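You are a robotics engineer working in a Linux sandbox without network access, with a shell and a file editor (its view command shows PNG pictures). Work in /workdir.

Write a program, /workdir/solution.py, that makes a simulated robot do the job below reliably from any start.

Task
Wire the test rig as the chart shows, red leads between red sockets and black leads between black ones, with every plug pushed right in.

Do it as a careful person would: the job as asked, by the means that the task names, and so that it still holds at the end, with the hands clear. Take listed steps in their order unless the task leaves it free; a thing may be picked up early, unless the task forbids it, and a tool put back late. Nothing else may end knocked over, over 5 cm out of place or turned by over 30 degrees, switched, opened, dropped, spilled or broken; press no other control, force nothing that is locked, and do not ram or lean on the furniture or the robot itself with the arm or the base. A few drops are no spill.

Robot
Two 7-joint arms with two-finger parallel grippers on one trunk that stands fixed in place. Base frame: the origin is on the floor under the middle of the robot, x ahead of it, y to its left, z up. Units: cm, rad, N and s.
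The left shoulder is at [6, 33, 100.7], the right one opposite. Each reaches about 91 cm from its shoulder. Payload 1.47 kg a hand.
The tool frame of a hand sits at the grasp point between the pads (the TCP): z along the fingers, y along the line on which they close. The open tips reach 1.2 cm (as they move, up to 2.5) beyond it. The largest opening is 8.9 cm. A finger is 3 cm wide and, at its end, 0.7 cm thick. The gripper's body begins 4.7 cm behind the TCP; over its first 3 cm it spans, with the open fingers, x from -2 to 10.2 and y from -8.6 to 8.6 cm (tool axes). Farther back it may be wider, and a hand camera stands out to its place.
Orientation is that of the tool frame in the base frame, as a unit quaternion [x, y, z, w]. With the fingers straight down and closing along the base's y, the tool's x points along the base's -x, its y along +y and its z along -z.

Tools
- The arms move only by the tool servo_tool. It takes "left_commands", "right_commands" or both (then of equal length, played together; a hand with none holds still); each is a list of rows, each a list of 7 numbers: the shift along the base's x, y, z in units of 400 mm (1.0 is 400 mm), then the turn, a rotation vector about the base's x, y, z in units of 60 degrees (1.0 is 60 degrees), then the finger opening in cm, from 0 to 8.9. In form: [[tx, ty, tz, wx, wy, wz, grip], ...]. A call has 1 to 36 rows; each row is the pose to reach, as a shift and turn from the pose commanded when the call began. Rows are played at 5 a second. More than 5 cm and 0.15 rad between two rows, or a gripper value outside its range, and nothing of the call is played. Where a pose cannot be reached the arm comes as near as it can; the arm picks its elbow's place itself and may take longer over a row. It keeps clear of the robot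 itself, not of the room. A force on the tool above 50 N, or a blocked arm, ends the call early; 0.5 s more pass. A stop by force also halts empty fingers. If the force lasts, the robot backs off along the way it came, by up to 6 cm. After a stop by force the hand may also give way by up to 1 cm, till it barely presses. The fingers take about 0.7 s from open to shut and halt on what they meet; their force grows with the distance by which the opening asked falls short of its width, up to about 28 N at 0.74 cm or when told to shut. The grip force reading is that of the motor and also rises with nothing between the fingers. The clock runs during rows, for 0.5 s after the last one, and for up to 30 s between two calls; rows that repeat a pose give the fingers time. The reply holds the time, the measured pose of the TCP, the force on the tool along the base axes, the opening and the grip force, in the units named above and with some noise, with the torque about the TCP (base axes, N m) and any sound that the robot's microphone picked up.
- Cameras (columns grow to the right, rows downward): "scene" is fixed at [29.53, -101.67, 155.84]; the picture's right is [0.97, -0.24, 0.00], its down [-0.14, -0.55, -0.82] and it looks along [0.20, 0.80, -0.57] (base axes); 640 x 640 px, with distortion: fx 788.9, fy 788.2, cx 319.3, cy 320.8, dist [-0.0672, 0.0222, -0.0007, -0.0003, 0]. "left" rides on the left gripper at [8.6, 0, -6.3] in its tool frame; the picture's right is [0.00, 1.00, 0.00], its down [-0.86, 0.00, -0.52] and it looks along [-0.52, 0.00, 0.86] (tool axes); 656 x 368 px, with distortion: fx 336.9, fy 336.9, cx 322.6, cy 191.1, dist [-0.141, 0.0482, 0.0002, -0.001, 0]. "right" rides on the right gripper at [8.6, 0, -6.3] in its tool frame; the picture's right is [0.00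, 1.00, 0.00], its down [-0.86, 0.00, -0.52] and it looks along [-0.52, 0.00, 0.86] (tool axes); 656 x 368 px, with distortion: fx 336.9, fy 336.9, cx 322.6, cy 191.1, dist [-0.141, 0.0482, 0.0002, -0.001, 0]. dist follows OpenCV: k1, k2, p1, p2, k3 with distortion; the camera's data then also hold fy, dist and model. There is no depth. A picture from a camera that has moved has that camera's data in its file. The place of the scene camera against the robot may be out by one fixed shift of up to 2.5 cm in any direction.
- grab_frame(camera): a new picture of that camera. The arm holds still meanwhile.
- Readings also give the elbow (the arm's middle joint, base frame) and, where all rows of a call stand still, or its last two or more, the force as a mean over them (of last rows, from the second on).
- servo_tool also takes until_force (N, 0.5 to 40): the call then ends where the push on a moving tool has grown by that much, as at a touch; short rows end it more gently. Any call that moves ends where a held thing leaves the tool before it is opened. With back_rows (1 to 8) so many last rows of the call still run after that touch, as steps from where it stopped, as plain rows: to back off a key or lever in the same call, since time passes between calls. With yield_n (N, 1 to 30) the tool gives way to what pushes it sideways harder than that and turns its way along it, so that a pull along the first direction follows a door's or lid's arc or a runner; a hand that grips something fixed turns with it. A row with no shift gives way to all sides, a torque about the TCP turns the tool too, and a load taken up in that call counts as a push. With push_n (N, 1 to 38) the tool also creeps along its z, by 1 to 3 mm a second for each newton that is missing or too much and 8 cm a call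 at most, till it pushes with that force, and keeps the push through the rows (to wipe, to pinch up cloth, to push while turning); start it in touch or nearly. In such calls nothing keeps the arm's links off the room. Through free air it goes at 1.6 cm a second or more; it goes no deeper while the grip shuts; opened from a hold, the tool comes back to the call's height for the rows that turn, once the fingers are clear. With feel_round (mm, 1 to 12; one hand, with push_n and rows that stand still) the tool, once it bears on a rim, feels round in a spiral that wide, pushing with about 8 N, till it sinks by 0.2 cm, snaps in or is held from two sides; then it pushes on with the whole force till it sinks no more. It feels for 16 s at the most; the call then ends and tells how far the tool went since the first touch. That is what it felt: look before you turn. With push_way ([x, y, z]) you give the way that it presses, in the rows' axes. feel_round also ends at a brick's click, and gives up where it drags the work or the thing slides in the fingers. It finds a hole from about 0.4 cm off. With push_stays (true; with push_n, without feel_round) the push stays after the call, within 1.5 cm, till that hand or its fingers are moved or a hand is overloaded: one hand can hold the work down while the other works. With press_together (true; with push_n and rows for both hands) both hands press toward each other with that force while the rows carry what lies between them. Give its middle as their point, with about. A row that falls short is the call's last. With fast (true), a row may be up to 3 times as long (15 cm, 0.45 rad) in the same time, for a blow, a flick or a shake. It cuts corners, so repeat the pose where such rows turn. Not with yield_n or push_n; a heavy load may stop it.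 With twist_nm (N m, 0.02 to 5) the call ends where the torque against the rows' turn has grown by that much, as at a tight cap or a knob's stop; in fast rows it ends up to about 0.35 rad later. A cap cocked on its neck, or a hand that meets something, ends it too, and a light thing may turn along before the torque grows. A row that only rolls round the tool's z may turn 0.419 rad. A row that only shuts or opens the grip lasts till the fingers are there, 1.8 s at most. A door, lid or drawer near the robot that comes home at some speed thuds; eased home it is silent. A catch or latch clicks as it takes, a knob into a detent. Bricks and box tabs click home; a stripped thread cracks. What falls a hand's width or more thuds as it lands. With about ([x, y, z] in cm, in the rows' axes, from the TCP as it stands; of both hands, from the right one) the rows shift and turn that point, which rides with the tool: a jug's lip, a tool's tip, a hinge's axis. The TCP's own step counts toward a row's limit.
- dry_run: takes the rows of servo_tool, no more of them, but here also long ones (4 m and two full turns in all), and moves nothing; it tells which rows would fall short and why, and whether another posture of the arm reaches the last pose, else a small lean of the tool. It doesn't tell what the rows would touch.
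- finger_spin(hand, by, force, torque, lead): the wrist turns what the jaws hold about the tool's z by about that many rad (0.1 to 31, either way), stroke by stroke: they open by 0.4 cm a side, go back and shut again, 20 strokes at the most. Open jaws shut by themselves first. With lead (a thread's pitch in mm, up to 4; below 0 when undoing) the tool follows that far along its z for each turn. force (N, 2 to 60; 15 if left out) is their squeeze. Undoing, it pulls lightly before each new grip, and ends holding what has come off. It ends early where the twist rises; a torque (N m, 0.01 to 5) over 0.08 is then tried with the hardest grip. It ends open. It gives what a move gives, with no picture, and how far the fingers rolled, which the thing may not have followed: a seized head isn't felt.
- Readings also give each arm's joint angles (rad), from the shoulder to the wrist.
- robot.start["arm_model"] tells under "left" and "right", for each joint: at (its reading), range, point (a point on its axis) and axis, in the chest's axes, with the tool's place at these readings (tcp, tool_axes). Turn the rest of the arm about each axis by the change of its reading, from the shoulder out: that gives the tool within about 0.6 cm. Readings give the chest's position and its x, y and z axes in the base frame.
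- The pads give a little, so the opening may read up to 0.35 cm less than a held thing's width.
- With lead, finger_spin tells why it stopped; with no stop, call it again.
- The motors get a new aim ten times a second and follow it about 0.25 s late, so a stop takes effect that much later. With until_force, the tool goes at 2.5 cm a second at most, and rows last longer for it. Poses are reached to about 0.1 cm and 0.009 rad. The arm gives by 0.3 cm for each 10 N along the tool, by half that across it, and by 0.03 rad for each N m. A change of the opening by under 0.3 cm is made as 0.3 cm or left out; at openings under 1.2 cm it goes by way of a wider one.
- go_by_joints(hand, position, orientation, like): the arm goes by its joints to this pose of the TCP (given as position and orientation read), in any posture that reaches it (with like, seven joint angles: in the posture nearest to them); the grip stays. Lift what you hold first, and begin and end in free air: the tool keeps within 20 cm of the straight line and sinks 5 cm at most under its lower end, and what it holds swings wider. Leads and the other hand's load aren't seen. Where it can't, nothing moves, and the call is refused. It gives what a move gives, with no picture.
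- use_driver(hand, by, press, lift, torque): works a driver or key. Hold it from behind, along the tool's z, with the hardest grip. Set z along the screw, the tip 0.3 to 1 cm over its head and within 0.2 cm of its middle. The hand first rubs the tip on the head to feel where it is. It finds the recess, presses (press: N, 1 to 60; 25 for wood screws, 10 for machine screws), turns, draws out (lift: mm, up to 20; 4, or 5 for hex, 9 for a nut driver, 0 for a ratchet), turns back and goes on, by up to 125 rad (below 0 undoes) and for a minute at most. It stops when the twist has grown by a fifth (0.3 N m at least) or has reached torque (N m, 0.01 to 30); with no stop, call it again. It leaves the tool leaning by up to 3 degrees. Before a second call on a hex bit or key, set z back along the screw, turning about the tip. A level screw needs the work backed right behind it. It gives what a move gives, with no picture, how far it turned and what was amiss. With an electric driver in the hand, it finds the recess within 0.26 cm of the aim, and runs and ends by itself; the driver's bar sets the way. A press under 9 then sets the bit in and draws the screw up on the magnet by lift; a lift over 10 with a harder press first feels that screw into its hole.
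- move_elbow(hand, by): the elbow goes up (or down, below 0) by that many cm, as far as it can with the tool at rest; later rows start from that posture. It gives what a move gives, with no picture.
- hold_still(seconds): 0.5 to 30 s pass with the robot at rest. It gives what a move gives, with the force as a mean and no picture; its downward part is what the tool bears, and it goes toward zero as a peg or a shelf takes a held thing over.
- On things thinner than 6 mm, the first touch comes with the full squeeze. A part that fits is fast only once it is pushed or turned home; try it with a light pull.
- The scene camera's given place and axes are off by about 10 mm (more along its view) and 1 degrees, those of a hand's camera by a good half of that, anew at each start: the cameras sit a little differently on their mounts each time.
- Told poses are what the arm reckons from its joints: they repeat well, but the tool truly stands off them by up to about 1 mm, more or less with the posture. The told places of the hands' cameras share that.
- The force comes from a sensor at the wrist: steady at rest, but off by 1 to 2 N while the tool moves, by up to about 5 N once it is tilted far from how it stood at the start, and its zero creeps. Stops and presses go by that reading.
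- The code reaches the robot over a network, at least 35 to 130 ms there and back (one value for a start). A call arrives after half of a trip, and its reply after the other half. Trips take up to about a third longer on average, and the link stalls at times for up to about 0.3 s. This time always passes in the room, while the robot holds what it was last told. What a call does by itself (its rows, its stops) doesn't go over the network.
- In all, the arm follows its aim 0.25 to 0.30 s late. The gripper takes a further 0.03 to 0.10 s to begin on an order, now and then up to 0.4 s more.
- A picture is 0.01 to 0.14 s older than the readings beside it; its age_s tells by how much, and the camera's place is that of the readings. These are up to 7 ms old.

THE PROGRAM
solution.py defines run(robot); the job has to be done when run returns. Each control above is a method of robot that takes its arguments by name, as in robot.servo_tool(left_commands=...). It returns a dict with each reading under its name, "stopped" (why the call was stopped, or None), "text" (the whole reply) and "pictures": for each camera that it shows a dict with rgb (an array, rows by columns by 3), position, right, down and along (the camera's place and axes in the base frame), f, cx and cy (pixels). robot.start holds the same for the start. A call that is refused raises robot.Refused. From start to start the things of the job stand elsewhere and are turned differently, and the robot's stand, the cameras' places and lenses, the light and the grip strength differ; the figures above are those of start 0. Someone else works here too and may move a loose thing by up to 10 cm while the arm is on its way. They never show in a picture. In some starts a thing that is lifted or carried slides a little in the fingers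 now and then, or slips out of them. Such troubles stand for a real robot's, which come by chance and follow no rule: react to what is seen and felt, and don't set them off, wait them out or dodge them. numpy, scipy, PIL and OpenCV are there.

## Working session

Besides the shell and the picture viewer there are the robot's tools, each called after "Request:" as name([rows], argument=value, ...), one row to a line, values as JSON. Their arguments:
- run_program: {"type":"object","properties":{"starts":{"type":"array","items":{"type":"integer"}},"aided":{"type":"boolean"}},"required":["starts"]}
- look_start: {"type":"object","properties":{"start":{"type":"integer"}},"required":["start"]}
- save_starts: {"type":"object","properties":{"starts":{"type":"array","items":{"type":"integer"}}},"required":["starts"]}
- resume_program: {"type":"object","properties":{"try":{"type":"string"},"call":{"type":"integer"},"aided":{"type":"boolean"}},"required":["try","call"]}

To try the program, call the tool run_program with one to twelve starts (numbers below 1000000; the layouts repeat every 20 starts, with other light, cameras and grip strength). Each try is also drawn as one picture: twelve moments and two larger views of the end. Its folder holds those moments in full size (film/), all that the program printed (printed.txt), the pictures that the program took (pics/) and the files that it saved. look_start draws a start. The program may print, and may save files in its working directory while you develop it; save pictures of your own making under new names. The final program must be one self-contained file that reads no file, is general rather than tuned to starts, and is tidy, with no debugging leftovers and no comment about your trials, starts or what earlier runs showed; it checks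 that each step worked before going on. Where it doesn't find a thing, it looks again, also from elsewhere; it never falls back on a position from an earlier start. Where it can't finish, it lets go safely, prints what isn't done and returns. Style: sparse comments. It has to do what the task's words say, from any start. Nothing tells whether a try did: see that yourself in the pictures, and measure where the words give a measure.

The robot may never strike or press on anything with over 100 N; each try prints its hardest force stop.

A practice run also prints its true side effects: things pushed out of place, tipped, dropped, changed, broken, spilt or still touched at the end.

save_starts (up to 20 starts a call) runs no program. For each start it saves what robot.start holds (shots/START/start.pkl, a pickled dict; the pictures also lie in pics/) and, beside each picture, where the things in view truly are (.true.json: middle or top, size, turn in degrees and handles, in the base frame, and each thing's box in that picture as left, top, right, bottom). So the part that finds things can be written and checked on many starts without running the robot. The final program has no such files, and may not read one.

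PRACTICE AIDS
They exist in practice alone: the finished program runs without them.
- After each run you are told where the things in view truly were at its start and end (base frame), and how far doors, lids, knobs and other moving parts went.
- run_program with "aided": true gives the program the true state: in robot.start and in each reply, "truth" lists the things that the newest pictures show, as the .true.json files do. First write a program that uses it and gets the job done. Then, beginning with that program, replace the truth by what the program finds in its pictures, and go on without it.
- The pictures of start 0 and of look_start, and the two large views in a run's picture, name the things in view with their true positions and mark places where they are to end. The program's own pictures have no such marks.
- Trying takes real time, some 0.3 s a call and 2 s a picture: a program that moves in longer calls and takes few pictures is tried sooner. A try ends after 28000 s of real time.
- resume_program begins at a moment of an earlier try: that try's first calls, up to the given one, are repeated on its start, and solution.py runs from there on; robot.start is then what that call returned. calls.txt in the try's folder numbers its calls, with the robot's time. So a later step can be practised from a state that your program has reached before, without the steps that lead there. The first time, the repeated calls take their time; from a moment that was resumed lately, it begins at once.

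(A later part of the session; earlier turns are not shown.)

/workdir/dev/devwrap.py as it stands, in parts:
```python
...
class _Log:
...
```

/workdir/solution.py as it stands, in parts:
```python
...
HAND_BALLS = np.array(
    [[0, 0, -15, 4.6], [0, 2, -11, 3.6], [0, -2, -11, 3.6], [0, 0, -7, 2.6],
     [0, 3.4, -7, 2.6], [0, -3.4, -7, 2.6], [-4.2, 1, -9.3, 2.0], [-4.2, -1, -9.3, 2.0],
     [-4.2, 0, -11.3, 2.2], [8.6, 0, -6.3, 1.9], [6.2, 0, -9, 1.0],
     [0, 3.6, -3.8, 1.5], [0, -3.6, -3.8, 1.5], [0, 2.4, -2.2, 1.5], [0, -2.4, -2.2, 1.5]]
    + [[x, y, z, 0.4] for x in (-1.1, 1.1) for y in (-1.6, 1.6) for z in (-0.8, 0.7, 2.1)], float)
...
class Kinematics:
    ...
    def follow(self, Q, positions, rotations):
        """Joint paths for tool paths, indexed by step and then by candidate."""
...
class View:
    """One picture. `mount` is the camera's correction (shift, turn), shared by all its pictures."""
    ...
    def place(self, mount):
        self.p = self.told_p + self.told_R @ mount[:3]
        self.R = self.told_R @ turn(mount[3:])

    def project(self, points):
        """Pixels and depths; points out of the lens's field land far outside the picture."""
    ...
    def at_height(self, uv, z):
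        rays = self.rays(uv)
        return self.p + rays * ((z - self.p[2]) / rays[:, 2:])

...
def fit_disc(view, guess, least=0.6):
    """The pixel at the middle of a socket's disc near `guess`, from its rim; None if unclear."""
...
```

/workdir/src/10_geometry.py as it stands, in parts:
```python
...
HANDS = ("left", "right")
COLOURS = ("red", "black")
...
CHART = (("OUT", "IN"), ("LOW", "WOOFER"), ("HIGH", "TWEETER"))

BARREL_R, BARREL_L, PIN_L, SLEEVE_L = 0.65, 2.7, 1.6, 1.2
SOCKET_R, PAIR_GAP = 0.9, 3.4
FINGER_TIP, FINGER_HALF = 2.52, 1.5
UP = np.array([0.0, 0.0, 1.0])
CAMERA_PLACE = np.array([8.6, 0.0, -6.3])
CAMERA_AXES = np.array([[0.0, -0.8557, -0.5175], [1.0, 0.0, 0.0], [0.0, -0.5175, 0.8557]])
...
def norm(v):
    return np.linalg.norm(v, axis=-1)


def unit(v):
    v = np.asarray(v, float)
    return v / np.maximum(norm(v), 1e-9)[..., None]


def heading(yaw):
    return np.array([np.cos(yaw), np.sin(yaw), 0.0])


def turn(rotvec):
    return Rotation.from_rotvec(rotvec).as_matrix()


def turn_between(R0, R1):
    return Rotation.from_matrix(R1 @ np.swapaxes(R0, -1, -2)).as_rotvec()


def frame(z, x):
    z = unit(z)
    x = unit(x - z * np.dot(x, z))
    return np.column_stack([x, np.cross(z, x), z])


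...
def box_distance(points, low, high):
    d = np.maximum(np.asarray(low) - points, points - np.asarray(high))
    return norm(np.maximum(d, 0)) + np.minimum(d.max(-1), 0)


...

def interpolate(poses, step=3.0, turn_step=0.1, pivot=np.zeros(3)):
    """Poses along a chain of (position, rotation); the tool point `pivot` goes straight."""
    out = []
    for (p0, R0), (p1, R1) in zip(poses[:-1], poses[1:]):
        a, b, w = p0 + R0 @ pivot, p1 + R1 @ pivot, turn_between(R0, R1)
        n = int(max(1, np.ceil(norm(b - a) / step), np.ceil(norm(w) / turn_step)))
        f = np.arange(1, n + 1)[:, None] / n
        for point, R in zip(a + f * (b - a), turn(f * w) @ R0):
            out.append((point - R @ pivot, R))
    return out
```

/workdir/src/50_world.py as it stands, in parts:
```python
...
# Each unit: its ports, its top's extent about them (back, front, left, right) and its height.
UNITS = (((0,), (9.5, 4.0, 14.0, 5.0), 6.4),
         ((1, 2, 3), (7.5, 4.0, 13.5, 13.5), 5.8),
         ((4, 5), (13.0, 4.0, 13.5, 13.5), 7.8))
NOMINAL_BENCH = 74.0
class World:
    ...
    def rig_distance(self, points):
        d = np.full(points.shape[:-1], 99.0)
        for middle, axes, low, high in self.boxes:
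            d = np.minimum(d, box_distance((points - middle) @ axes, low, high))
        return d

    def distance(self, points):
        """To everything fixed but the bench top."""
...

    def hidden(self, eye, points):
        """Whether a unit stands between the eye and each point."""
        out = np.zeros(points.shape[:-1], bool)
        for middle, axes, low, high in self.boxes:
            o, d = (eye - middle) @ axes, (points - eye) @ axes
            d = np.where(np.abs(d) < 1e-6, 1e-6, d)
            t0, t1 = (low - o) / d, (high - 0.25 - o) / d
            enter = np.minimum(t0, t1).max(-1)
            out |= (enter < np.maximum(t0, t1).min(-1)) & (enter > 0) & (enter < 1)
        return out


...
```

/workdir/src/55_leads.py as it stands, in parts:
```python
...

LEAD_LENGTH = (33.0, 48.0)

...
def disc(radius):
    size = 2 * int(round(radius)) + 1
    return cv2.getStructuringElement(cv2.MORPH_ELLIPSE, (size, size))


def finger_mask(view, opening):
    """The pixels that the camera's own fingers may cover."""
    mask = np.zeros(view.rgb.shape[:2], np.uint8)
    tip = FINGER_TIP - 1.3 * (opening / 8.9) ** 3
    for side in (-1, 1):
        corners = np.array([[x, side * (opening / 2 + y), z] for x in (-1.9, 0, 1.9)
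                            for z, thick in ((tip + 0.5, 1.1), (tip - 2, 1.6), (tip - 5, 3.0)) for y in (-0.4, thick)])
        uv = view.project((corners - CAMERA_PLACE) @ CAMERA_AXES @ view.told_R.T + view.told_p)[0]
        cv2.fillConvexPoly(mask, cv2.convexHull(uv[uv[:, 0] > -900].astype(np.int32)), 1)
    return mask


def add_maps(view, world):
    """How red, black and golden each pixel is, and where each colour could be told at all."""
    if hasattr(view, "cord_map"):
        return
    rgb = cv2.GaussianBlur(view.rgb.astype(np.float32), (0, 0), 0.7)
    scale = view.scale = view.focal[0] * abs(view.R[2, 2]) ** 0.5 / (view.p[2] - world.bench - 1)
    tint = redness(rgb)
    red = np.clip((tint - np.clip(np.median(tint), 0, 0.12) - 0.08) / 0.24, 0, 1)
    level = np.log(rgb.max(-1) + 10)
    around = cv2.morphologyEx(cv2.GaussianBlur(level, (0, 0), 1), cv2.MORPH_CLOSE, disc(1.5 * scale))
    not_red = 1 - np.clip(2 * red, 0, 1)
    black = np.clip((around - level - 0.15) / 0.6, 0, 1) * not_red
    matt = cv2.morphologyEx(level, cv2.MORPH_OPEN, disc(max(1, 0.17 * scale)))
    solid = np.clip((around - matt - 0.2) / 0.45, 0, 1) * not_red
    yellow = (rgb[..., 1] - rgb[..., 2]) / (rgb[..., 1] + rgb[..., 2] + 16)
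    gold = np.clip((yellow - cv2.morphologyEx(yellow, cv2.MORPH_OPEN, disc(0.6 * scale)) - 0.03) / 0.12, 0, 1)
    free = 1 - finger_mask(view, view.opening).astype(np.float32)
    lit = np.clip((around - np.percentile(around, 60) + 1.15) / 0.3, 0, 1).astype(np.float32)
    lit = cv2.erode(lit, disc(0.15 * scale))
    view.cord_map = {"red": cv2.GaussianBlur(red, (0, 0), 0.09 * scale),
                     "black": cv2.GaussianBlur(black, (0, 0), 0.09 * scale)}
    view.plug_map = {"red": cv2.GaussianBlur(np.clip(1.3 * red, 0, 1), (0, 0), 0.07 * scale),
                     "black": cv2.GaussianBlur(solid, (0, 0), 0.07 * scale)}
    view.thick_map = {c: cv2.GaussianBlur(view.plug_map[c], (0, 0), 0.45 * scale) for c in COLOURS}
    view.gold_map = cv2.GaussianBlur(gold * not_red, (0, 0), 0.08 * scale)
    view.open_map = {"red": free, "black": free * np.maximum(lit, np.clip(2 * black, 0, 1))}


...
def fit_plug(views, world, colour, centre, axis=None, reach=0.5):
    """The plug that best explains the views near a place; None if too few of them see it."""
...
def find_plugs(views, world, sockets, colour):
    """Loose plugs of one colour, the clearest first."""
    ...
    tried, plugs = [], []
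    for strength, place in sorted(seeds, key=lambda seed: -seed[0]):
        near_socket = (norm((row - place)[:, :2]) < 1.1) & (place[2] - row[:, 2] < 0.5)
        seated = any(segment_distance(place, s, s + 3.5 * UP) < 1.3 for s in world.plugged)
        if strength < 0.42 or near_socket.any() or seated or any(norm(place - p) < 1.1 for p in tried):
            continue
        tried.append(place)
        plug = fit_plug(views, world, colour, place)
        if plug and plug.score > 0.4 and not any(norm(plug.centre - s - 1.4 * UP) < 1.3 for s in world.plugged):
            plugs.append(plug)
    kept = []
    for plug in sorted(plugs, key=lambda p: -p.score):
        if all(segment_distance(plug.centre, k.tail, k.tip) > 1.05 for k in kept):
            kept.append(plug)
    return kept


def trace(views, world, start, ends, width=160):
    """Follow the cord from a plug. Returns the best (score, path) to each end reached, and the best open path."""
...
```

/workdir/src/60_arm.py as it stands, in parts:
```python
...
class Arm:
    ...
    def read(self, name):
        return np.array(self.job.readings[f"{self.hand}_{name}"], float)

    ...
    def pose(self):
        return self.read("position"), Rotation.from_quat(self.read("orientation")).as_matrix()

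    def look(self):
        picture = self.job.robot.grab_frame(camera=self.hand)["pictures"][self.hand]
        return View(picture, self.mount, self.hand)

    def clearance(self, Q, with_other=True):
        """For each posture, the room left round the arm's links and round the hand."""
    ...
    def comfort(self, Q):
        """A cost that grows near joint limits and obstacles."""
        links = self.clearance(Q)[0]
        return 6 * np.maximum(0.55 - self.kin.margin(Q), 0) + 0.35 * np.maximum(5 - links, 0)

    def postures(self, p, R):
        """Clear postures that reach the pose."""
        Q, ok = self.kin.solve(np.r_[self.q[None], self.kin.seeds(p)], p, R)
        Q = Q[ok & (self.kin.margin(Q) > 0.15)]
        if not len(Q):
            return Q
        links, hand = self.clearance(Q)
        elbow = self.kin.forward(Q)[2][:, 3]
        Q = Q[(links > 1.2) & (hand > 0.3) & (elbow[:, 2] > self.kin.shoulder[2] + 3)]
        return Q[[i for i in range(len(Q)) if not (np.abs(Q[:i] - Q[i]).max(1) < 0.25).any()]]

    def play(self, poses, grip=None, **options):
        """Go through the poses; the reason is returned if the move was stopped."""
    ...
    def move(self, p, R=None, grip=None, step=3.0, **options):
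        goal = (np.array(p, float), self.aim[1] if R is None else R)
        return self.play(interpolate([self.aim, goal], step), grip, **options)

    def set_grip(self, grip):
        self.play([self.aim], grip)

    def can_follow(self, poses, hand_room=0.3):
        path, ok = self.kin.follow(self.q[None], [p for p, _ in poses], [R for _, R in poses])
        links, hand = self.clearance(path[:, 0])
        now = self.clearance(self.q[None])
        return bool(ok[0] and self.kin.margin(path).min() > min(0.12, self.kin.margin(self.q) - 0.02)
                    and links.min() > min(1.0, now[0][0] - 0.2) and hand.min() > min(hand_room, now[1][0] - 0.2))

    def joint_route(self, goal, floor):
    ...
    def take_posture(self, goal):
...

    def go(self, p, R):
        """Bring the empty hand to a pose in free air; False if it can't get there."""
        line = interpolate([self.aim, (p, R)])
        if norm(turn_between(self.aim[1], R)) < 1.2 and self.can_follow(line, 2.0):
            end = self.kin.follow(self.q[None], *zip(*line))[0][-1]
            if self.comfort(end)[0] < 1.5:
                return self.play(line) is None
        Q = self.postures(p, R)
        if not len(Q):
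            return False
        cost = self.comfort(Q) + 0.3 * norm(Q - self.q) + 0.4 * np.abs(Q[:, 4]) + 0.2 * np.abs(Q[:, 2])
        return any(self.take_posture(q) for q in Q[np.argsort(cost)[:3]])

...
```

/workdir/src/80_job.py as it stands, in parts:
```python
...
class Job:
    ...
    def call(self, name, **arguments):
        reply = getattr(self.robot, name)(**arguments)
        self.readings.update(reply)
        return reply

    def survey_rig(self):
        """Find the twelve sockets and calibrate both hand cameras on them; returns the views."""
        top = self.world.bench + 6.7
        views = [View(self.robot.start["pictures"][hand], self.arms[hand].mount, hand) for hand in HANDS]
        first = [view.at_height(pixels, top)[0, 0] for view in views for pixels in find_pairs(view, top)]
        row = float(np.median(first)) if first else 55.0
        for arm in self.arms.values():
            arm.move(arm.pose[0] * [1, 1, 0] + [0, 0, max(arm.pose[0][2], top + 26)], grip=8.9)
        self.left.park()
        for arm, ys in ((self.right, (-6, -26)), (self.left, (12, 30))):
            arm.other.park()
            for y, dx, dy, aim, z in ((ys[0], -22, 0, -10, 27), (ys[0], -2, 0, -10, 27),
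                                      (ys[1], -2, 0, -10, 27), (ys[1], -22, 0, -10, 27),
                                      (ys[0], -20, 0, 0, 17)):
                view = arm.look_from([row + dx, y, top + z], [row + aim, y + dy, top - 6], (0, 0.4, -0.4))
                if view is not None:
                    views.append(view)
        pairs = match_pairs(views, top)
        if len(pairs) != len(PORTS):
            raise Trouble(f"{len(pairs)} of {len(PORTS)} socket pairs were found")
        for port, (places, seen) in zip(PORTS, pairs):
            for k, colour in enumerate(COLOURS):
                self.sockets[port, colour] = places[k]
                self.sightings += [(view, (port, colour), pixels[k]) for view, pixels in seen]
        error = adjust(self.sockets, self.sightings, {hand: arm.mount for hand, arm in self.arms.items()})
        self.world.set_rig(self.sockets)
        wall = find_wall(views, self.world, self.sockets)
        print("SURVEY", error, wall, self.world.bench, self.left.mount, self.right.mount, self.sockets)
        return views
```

View /workdir/v/a.png

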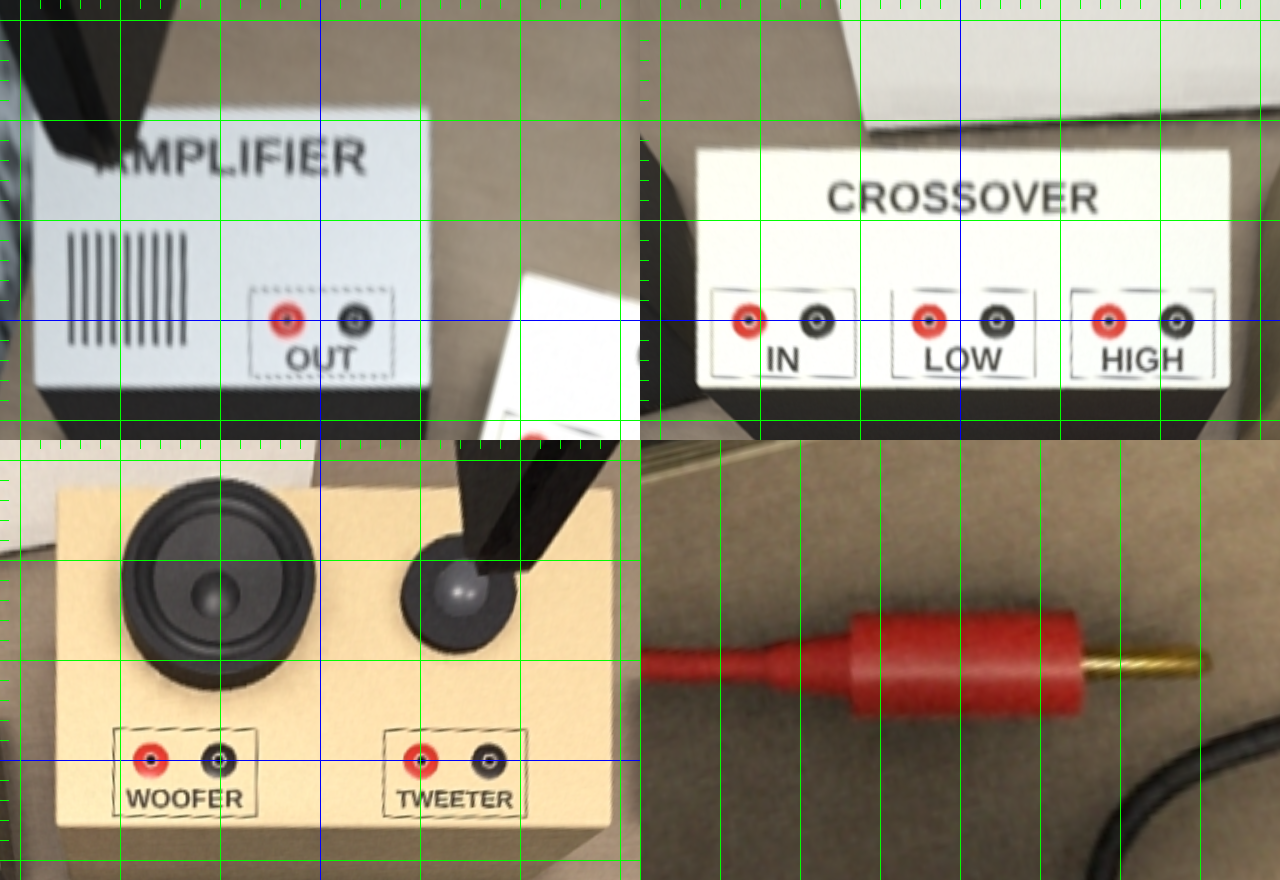

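```bash
cd /workdir; python3 - <<'EOF'
p='src/10_geometry.py'; s=open(p).read()
s=s.replace('0.65, 2.7, 1.6, 1.2','0.65, 2.8, 1.6, 1.1')
s=s.replace('''def turn_between(R0, R1):
    return Rotation.from_matrix(R1 @ np.swapaxes(R0, -1, -2)).as_rotvec()
''','''def turn_between(R0, R1):
    """The rotation vector that takes R0 to R1."""
    M = R1 @ np.swapaxes(R0, -1, -2)
    sine = 0.5 * np.stack([M[..., 2, 1] - M[..., 1, 2], M[..., 0, 2] - M[..., 2, 0], M[..., 1, 0] - M[..., 0, 1]], -1)
    angle = np.arctan2(norm(sine), 0.5 * (np.trace(M, axis1=-2, axis2=-1) - 1))
    if np.any(angle > 3.1):
        return Rotation.from_matrix(M).as_rotvec()
    return sine / np.sinc(angle / np.pi)[..., None]
''')
s=s.replace('''def interpolate(poses, step=3.0, turn_step=0.1, pivot=np.zeros(3)):
    """Poses along a chain of (position, rotation); the tool point `pivot` goes straight."""
    out = []
    for (p0, R0), (p1, R1) in zip(poses[:-1], poses[1:]):
        a, b, w = p0 + R0 @ pivot, p1 + R1 @ pivot, turn_between(R0, R1)
        n = int(max(1, np.ceil(norm(b - a) / step), np.ceil(norm(w) / turn_step)))
        f = np.arange(1, n + 1)[:, None] / n
        for point, R in zip(a + f * (b - a), turn(f * w) @ R0):
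            out.append((point - R @ pivot, R))
    return out
''','''def interpolate(poses, step=3.0, turn_step=0.1):
    """Evenly spaced poses along a chain of (position, rotation), without the first."""
    out = []
    for (p0, R0), (p1, R1) in zip(poses[:-1], poses[1:]):
        w = turn_between(R0, R1)
        n = int(max(1, np.ceil(norm(p1 - p0) / step), np.ceil(norm(w) / turn_step)))
        f = np.arange(1, n + 1)[:, None] / n
        out += zip(p0 + f * (p1 - p0), turn(f * w) @ R0)
    return out
''')
open(p,'w').write(s)
p='src/50_world.py'; s=open(p).read()
s=s.replace('(9.5, 4.0, 14.0, 5.0)','(10.6, 3.4, 14.3, 5.5)').replace('(7.5, 4.0, 13.5, 13.5)','(8.6, 3.4, 13.3, 13.5)').replace('(13.0, 4.0, 13.5, 13.5)','(13.6, 3.4, 13.3, 14.6)')
s=s.replace('''    def hidden(self, eye, points):''','''    def dark_sides(self, view):
        """The pixels that show the black sides of the amplifier and the crossover."""
        mask = np.zeros(view.rgb.shape[:2], np.uint8)
        steps = np.linspace(0, 1, 12)[:, None]
        for middle, axes, low, high in self.boxes[:2]:
            rim = np.array([[low[0], low[1], 0], [low[0], high[1], 0], [high[0], high[1], 0], [high[0], low[1], 0]])
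            rim = middle + rim @ axes.T
            for a, b in zip(rim, np.roll(rim, -1, 0)):
                if np.dot(np.cross(UP, b - a), view.p - a) > -3:
                    top = a + steps * (b - a)
                    uv = view.project(np.array([top, top + low[2] * UP]))[0]
                    for i in range(len(steps) - 1):
                        quad = np.r_[uv[0, i:i + 2], uv[1, i:i + 2][::-1]]
                        if quad.min() > -900:
                            cv2.fillPoly(mask, [quad.round().astype(np.int32)], 1)
        return mask

    def hidden(self, eye, points):''')
open(p,'w').write(s)
p='src/55_leads.py'; s=open(p).read()
s=s.replace('''for x in (-1.9, 0, 1.9)
                            for z, thick in ((tip + 0.5, 1.1), (tip - 2, 1.6), (tip - 5, 3.0)) for y in (-0.4, thick)])
        uv = view.project((corners - CAMERA_PLACE) @ CAMERA_AXES @ view.told_R.T + view.told_p)[0]''','''for x in (-1.65, 0, 1.65)
                            for z, thick in ((tip + 0.15, 0.8), (tip - 2.2, 1.2), (tip - 5, 1.6)) for y in (-0.15, thick)])
        uv = view.project((corners - CAMERA_PLACE) @ CAMERA_AXES @ view.told_R.T + view.told_p)[0]''')
s=s.replace('''    view.open_map = {"red": free, "black": free * np.maximum(lit, np.clip(2 * black, 0, 1))}''','''    clear = 1 - cv2.dilate(world.dark_sides(view), disc(0.2 * scale)).astype(np.float32)
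    view.open_map = {"red": free, "black": free * clear * np.maximum(lit, np.clip(2 * black, 0, 1))}''')
s=s.replace('LEAD_LENGTH = (33.0, 48.0)','LEAD_LENGTH = (36.0, 43.5)').replace('plug.score > 0.4 and','plug.score > 0.5 and')
open(p,'w').write(s)
p='src/60_arm.py'; s=open(p).read()
s=s.replace('View(picture, self.mount, self.hand)','View(picture, self.mount, self.hand, float(self.read("gripper_width")))')
i=s.index('    def go(self, p, R):')
s=s[:i]+'''    def go(self, poses):
        """Bring the empty hand to the handiest of some poses in free air; False if it reaches none."""
        lines = []
        for p, R in poses:
            angle = norm(turn_between(self.aim[1], R))
            if angle < 1.3:
                line = interpolate([self.aim, (p, R)], 4.0, 0.13)
                end = self.end_of(line, 2.5)
                if end is not None:
                    lines.append((self.comfort(end[None])[0] + angle, line))
        lines.sort(key=lambda option: option[0])
        if lines and lines[0][0] < 1.6:
            return self.play(lines[0][1]) is None
        Q = np.concatenate([self.postures(p, R) for p, R in poses])
        if len(Q):
            cost = self.comfort(Q) + 0.4 * norm(Q - self.q) + 0.5 * np.abs(Q[:, 4]) + 0.3 * np.abs(Q[:, 2])
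            if any(self.take_posture(q) for q in Q[np.argsort(cost)[:3]]):
                return True
        return bool(lines) and self.play(lines[0][1]) is None

    def look_from(self, eye, target, yaws=np.arange(-3, 4) * 0.6):
        """A picture of `target` from `eye`, its top toward one of the yaws; None if out of reach."""
        eye = np.array(eye, float)
        along = unit(np.asarray(target, float) - eye)
        rotations = [frame(along, np.cross(along, heading(yaw))) @ CAMERA_AXES.T for yaw in yaws]
        return self.look() if self.go([(eye - R @ CAMERA_PLACE, R) for R in rotations]) else None

    def park(self):
        side = np.sign(self.kin.shoulder[1])
        p = self.kin.shoulder + ([22, -1, 15] if side > 0 else [24, -14, 15])
        if norm(self.pose[0] - p) > 2:
            self.go([(p, frame(-UP, heading(yaw))) for yaw in (-0.9, -0.3, 0.3, 0.9)])


'''
s=s.replace('''    def can_follow(self, poses, hand_room=0.3):
        path, ok''','''    def end_of(self, poses, hand_room=0.3):
        """The posture in which the tool path would end; None if it can't be followed safely."""
        path, ok''')
s=s.replace('''        return bool(ok[0] and self.kin.margin(path).min() > min(0.12, self.kin.margin(self.q) - 0.02)
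                    and links.min() > min(1.0, now[0][0] - 0.2) and hand.min() > min(hand_room, now[1][0] - 0.2))
''','''        if (ok[0] and self.kin.margin(path).min() > min(0.12, self.kin.margin(self.q) - 0.02)
                and links.min() > min(1.0, now[0][0] - 0.2) and hand.min() > min(hand_room, now[1][0] - 0.2)):
            return path[-1, 0]
        return None
''')
open(p,'w').write(s)
p='src/80_job.py'; s=open(p).read()
s=s.replace('self.arms[hand].mount, hand) for hand in HANDS]','arm.mount, hand, arm.grip) for hand, arm in self.arms.items()]')
s=s.replace('''            for y, dx, dy, aim, z in ((ys[0], -22, 0, -10, 27), (ys[0], -2, 0, -10, 27),
                                      (ys[1], -2, 0, -10, 27), (ys[1], -22, 0, -10, 27),
                                      (ys[0], -20, 0, 0, 17)):
                view = arm.look_from([row + dx, y, top + z], [row + aim, y + dy, top - 6], (0, 0.4, -0.4))
''','''            for y, back in ((ys[0], 19), (ys[0], 1), (ys[1], 1), (ys[1], 19)):
                view = arm.look_from([row - back, y, top + 28], [row - 12, y, top - 6], (0, 0.5, -0.5, 1.0, -1.0))
''')
s=s.replace('''        print("SURVEY", error, wall, self.world.bench, self.left.mount, self.right.mount, self.sockets)
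''','''        if wall is not None:
            self.world.wall = wall - 0.5
        print("SURVEY", error, wall, self.world.bench, self.left.mount, self.right.mount)
''')
open(p,'w').write(s)
EOF
cat > src/70_plan.py <<'EOF'
# ---------------------------------------------------------------- planning

HOVER, LOOK_HEIGHT = 2.0, 11.0


def hand_distance(points, opening):
    """From points in the tool frame to the hand."""
    folded = np.concatenate([points[..., :1], np.abs(points[..., 1:2]), points[..., 2:]], -1)
    half = opening / 2
    parts = [((-1.5, half, 0.3), (1.5, half + 0.7, FINGER_TIP)), ((-1.5, half, -2.0), (1.5, half + 1.0, 0.3)),
             ((-1.5, 0, -4.7), (1.5, half + 3.0, -1.8)), ((-2.2, 0, -9), (2.2, 5.8, -4.7)),
             ((-6, 0, -16), (4, 5, -8))]
    return np.min([box_distance(folded, *part) for part in parts] + [norm(points - CAMERA_PLACE) - 1.7], 0)


class Grasp:
    """The hand on a plug's barrel, leaning toward its cord, the finger ends just short of its shoulder."""

    def __init__(self, plug, roll, lean, opening, back=0.25, depth=0.55):
        self.roll, self.lean, self.opening, self.back, self.depth = roll, lean, opening, back, depth
        a = plug.axis
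        inward = turn(a * roll) @ unit(-UP + a * a[2] + [1e-3, 0, 0] - a * a[0] * 1e-3)
        self.R = frame(np.cos(lean) * inward + np.sin(lean) * a, -a)
        along = BARREL_L / 2 - back - FINGER_TIP * np.sin(lean) - FINGER_HALF * np.cos(lean)
        self.p = plug.centre + along * a + (depth - FINGER_TIP * np.cos(lean) - FINGER_HALF * np.sin(lean)) * inward
        self.retreat = -inward
        self.centre, self.axis = (plug.centre - self.p) @ self.R, a @ self.R
        self.cost = 0.0

    def again(self, plug):
        return Grasp(plug, self.roll, self.lean, self.opening, self.back, self.depth)

    def over(self, place, yaw, height):
        """The tool pose that has the pin upright, its tip `height` over a place."""
        R = frame(-UP, heading(yaw)) @ frame(self.axis, np.array([0.0, 0.0, 1.0])).T
        return place + height * UP - R @ (self.centre + self.axis * (BARREL_L / 2 + PIN_L)), R


def grasps(world, plug, clutter):
    """Ways to take a plug, the cheapest first. `clutter` has rows of (x, y, z, radius)."""
    lying = plug.centre[2] < world.bench + 1.3
    rolls = (0, 0.2, -0.2) if lying else np.arange(-5, 7) * np.pi / 6 if abs(plug.axis[2]) > 0.5 else np.arange(-3, 4) * 0.35
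    clutter = clutter[norm(clutter[:, :3] - plug.centre) < 22]
    options = []
    for roll, lean in itertools.product(rolls, np.radians([12, 17, 6, 23])):
        best = None
        for opening in (3.0, 2.4, 1.9):
            grasp = Grasp(plug, roll, lean, opening)
            tips = np.array([[x, y * (opening / 2 + t), z] for x in (-1.5, 0, 1.5) for y in (-1, 1)
                             for t, z in ((0, FINGER_TIP), (0.7, FINGER_TIP), (1.0, 0.3), (1.0, -1.8))])
            tips = grasp.p + tips @ grasp.R.T
            short = max(0.0, 0.08 - np.minimum(tips[:, 2] - world.bench, world.rig_distance(tips)).min())
            balls = grasp.p + HAND_BALLS[:15, :3] @ grasp.R.T
            room = (np.minimum(world.distance(balls), balls[:, 2] - world.bench) - HAND_BALLS[:15, 3]).min()
            if short > 0.3 or room < 0.1:
                continue
            local = (clutter[None, :, :3] - grasp.p - np.arange(0, 8, 1.0)[:, None, None] * grasp.retreat) @ grasp.R
            gap = hand_distance(local, opening).min(0) - clutter[:, 3]
            pinched = (box_distance(local[0], (-1.6, -opening / 2, -1), (1.6, opening / 2, FINGER_TIP - 0.1))
                       < clutter[:, 3])
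            grasp.cost = (8 * short + 1.5 * max(0, 1.2 - room) + 3 * pinched.any() + 0.5 * (3.0 - opening)
                          + 6 * np.minimum(np.maximum(0.3 - gap, 0) * np.sqrt(clutter[:, 3] / 0.65), 0.6).max(initial=0)
                          + 4 * abs(lean - np.radians(12)) + (2.5 if lying else 0.2) * abs(roll))
            if best is None or grasp.cost < best.cost:
                best = grasp
        if best is not None:
            options.append(best)
    return sorted(options, key=lambda grasp: grasp.cost)


def carry_route(world, grasp, socket, yaw, swing):
    """Waypoints from the grasp to the pose over the socket."""
    end = grasp.over(socket, yaw, HOVER)
    high = socket[2] + 9
    lifted = grasp.p + 4 * grasp.retreat
    raised = lifted * [1, 1, 0] + max(high, lifted[2]) * UP
    route = [(grasp.p, grasp.R), (lifted, grasp.R), (raised, grasp.R)]
    if swing:
        route.append((0.7 * raised + 0.3 * (end[0] * [1, 1, 0] + high * UP), turn(swing * UP) @ grasp.R))
    return route + [(end[0] * [1, 1, 0] + high * UP, end[1]), end]


class Plan:
    def __init__(self, cost, arm, posture, grasp, yaw, swing):
        self.cost, self.arm, self.posture, self.grasp, self.yaw, self.swing = cost, arm, posture, grasp, yaw, swing


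def simulate(arm, starts, paths):
    """A cost for each start posture and tool path; infinite where the arm can't follow."""
    length = max(map(len, paths))
    padded = [path + path[-1:] * (length - len(path)) for path in paths]
    positions = np.array([[p for p, _ in path] for path in padded]).swapaxes(0, 1)
    rotations = np.array([[R for _, R in path] for path in padded]).swapaxes(0, 1)
    Q, ok = arm.kin.follow(np.array(starts), positions, rotations)
    margin = arm.kin.margin(Q).min(0)
    cost = np.full(len(paths), np.inf)
    ok &= margin > 0.13
    if ok.any():
        links, hand = (room.min(0) for room in arm.clearance(Q[:, ok], with_other=False))
        travel = np.abs(np.diff(Q[:, ok], axis=0)).sum((0, 2))
        cost[ok] = np.where((links > 0.8) & (hand > -0.45),
                            5 * np.maximum(0.5 - margin[ok], 0) + 0.5 * np.maximum(4 - links, 0) + 0.08 * travel, np.inf)
    return cost


def plan_insertion(arms, world, options, socket, facing):
    """The best arm, posture, grasp and way to take a plug to a socket; None if there is none."""
    best = None
    for grasp, arm in itertools.product(options, arms):
        if best is not None and best.cost < grasp.cost + 1.2:
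            break
        if max(norm(grasp.p - arm.kin.shoulder), norm(socket - arm.kin.shoulder)) > 92:
            continue
        look = (grasp.p + LOOK_HEIGHT * grasp.retreat, grasp.R)
        postures = arm.postures(*look, with_other=False)[:12]
        choices, starts, paths = [], [], []
        for offset, swing in itertools.product((0, 0.3, -0.3, 0.6, -0.6, 0.9, -0.9), (0, 1.5, -1.5)):
            route = carry_route(world, grasp, socket, facing + offset, swing)
            angle = norm(turn_between(route[-3][1], route[-2][1]))
            if angle > 2.6 or (swing and angle > norm(turn_between(grasp.R, route[-1][1])) - 0.5):
                continue
            seated = grasp.over(socket, facing + offset, -PIN_L)
            away = seated[0] - 5 * heading(facing + offset)
            path = interpolate([look] + route + [seated, (away, seated[1]), (away + 12 * UP, seated[1])], 5.0, 0.2)
            for posture in postures:
                choices.append((0.8 * offset ** 2 + 0.3 * abs(swing), facing + offset, swing))
                starts.append(posture)
                paths.append(path)
        if not paths:
            continue
        cost = simulate(arm, starts, paths) + [choice[0] for choice in choices] + grasp.cost
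        i = int(cost.argmin())
        if np.isfinite(cost[i]) and (best is None or cost[i] < best.cost):
            best = Plan(cost[i], arm, starts[i], grasp, *choices[i][1:])
    return best


EOF
python3 - <<'EOF'
p='/workdir/src/60_arm.py'; s=open(p).read()
s=s.replace('def postures(self, p, R):','def postures(self, p, R, with_other=True):').replace('''        links, hand = self.clearance(Q)
        elbow''','''        links, hand = self.clearance(Q, with_other)
        elbow''')
open(p,'w').write(s)
EOF
cat > dev/e3.py <<'EOF'
def clutter_of(plugs, skip):
    rows = [np.zeros((0, 4))]
    for p in plugs:
        if p is not skip:
            rows.append(np.c_[p.centre + np.outer([-0.8, -0.4, 0, 0.4, 0.8, 1.8, 2.4, 2.9, -2], p.axis), [0.65] * 5 + [0.2] * 3 + [0.3]])
    return np.concatenate(rows)

def local_views(job, arm, c):
    out = []
    for d in ([-9, 0], [6, 9], [6, -9]):
        v = arm.look_from([c[0] + d[0], c[1] + d[1], job.world.bench + 33], [c[0], c[1], job.world.bench + 3])
        if v: out.append(v)
    return out

def do(job, plug, key, plugs):
    w = job.world; s = job.sockets[key]
    t = _time.time()
    plan = plan_insertion(list(job.arms.values()), w, grasps(w, plug, clutter_of(plugs, plug))[:5], s, w.facing[key])
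    if plan is None: print('NO PLAN', plug.centre, plug.axis, key); return None
    arm, g = plan.arm, plan.grasp
    print('PLAN', key, plug.centre, plug.axis, arm.hand, 'cost %.2f' % plan.cost, np.degrees(g.lean), g.roll, g.opening, 'yaw', plan.yaw, plan.swing, plan.posture, _time.time() - t)
    arm.other.park()
    if not arm.take_posture(plan.posture): print('no posture'); return None
    arm.set_grip(g.opening)
    v1 = arm.look(); arm.move(g.p + 5 * g.retreat, g.R); v2 = arm.look()
    for v in (v1, v2): add_maps(v, w)
    p2 = fit_plug([v1, v2], w, plug.colour, plug.centre, plug.axis, 0.3)
    print('refit', p2.centre, p2.axis, p2.score)
    if plug.centre[2] < w.bench + 0.95 and abs(plug.axis[2]) < 0.12:
        plug.centre[2] = w.bench + BARREL_R; plug.axis = unit(plug.axis * [1, 1, 0])
    g = g.again(plug)
    arm.move(g.p + 1.0 * g.retreat, g.R)
    arm.move(g.p - 0.3 * g.retreat, g.R, step=0.25, until_force=2.5)
    print('touch', (arm.pose[0] - g.p) @ g.retreat)
    arm.move(arm.pose[0] + 0.08 * g.retreat)
    at = arm.pose
    arm.set_grip(0); arm.look()
    g.p = at[0]; g.centre = (plug.centre - at[0]) @ at[1]; g.centre[1] = 0
    route = carry_route(w, g, s, plan.yaw, plan.swing)
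    arm.play(interpolate([arm.aim] + route[1:-1], 1.5, 0.08)); arm.look()
    arm.move(*route[-1]); v = arm.look()
    job.robot.grab_frame(camera='scene')
    for k in job.sockets:
        px = fit_disc(v, job.sockets[k], 0.5)
        if px is not None: print('  seen', k, v.at_height(px, job.sockets[k][2])[0] - job.sockets[k])
    arm.move(*g.over(s, plan.yaw, 0.5))
    st = arm.move(*g.over(s, plan.yaw, -1.9), step=0.2, until_force=4)
    z0 = g.over(s, plan.yaw, 0)[0]
    print('first', arm.pose[0] - z0); arm.look()
    r = job.call('servo_tool', **{arm.hand + '_commands': [[0, 0, 0, 0, 0, 0, 0]] * 6}, push_n=25, push_way=[0, 0, -1], feel_round=4)
    arm.aim = arm.pose
    print('pushed', arm.pose[0] - z0, r['stopped'], [l for l in r['text'].split('\n') if not l.startswith(('left', 'right', 'chest'))]); arm.look()
    r = job.call('hold_still', seconds=0.5); print('rest', arm.pose[0] - z0, r[arm.hand + '_contact_force'])
    arm.set_grip(2.3); print('open', arm.pose[0] - z0)
    arm.move(arm.aim[0] - 4.5 * heading(plan.yaw) + 0.3 * UP, until_force=5); arm.look()
    arm.move(arm.aim[0] - 4 * heading(plan.yaw) + 14 * UP)
    w.plugged.append(s)
    arm.set_grip(8.9)
    job.robot.grab_frame(camera='scene')
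    return arm

def run(robot):
    import sys
    sys.stdout = open('log.txt', 'w', buffering=1)
    job = Job(_Log(robot)); w = job.world
    views = job.survey_rig()
    _pickle.dump(dict(sockets=job.sockets, wall=w.wall, mounts={h: a.mount for h, a in job.arms.items()}), open('state.pkl', 'wb'))
    plugs = {c: [p for p in find_plugs(views, w, job.sockets, c) if p.score > 0.65] for c in COLOURS}
    every = plugs['red'] + plugs['black']
    for (a, b), c in [(CHART[2], 'black'), (CHART[2], 'red')]:
        cand = sorted(plugs[c], key=lambda p: p.centre[1])[:2]
        A, B = sorted(cand, key=lambda p: -p.centre[0])
        arm = do(job, A, (a, c), every)
        if arm is None: return
        vs = local_views(job, arm, B.centre)
        found = [p for p in find_plugs(vs, w, job.sockets, c) if p.score > 0.6]
        print('found', [(p.centre, p.axis, p.score) for p in found], 'was', B.centre)
        B = min(found, key=lambda p: norm(p.centre - B.centre))
        arm = do(job, B, (b, c), [p for p in every if p not in cand])
        if arm is None: return
        local_views(job, arm, job.sockets['WOOFER', 'red'])
EOF
cat src/*.py dev/devwrap.py dev/e3.py > solution.py
```

```text
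(no output)
```

Request:
run_program(starts=[2], aided=true)

```text
start 2: the program ran to its end; ended at 220 s after 159 calls; force stops 1, the hardest at 50 N; side effects: none; picture: runs/005_start2/film.png
truly, at the start (base frame, cm): red test lead middle [44.7, 21.1, 74.3]; red banana plug middle [44.9, 33.7, 74.6], turned 133.0 degrees; red banana plug middle [49.0, 32.9, 74.6], turned 168.0 degrees; black test lead middle [53.4, 24.3, 74.3]; black banana plug middle [54.0, 37.0, 74.6], turned 166.0 degrees; black banana plug middle [58.1, 36.1, 74.6], turned 167.0 degrees; red test lead middle [57.2, 0.3, 74.3]; red banana plug middle [54.4, 12.6, 74.6], turned 145.0 degrees; red banana plug middle [58.6, 12.9, 74.6], turned -178.0 degrees; black test lead middle [47.5, -8.9, 74.3]; black banana plug middle [45.3, 3.6, 74.6], turned 35.0 degrees; black banana plug middle [49.5, 3.5, 74.6], turned -179.0 degrees; red test lead middle [42.2, -31.3, 74.3]; red banana plug middle [43.3, -18.4, 74.6], turned -14.0 degrees; red banana plug middle [47.9, -20.3, 74.6], turned -16.0 degrees; black test lead middle [57.6, -29.0, 74.3]
truly, at the end (base frame, cm): red test lead middle [44.7, 21.1, 74.3]; red banana plug middle [44.9, 33.7, 74.6], turned 133.0 degrees; red banana plug middle [49.0, 32.9, 74.6], turned 168.0 degrees; black test lead middle [53.4, 24.3, 74.3]; black banana plug middle [54.0, 37.0, 74.6], turned 166.0 degrees; black banana plug middle [58.1, 36.1, 74.6], turned 167.0 degrees; red test lead middle [57.2, 0.3, 74.3]; red banana plug middle [54.4, 12.6, 74.6], turned 145.0 degrees; red banana plug middle [58.6, 12.9, 74.6], turned -178.0 degrees; black test lead middle [47.5, -8.9, 74.3]; black banana plug middle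 [45.3, 3.6, 74.7], turned 4.0 degrees; black banana plug middle [49.5, 3.5, 74.7], turned -180.0 degrees; red test lead middle [68.2, -14.9, 90.4]; red banana plug middle [65.3, -29.1, 82.8], turned 2.0 degrees; red banana plug middle [65.2, -0.7, 80.8], turned -11.0 degrees; black test lead middle [62.0, -32.1, 80.3]
```

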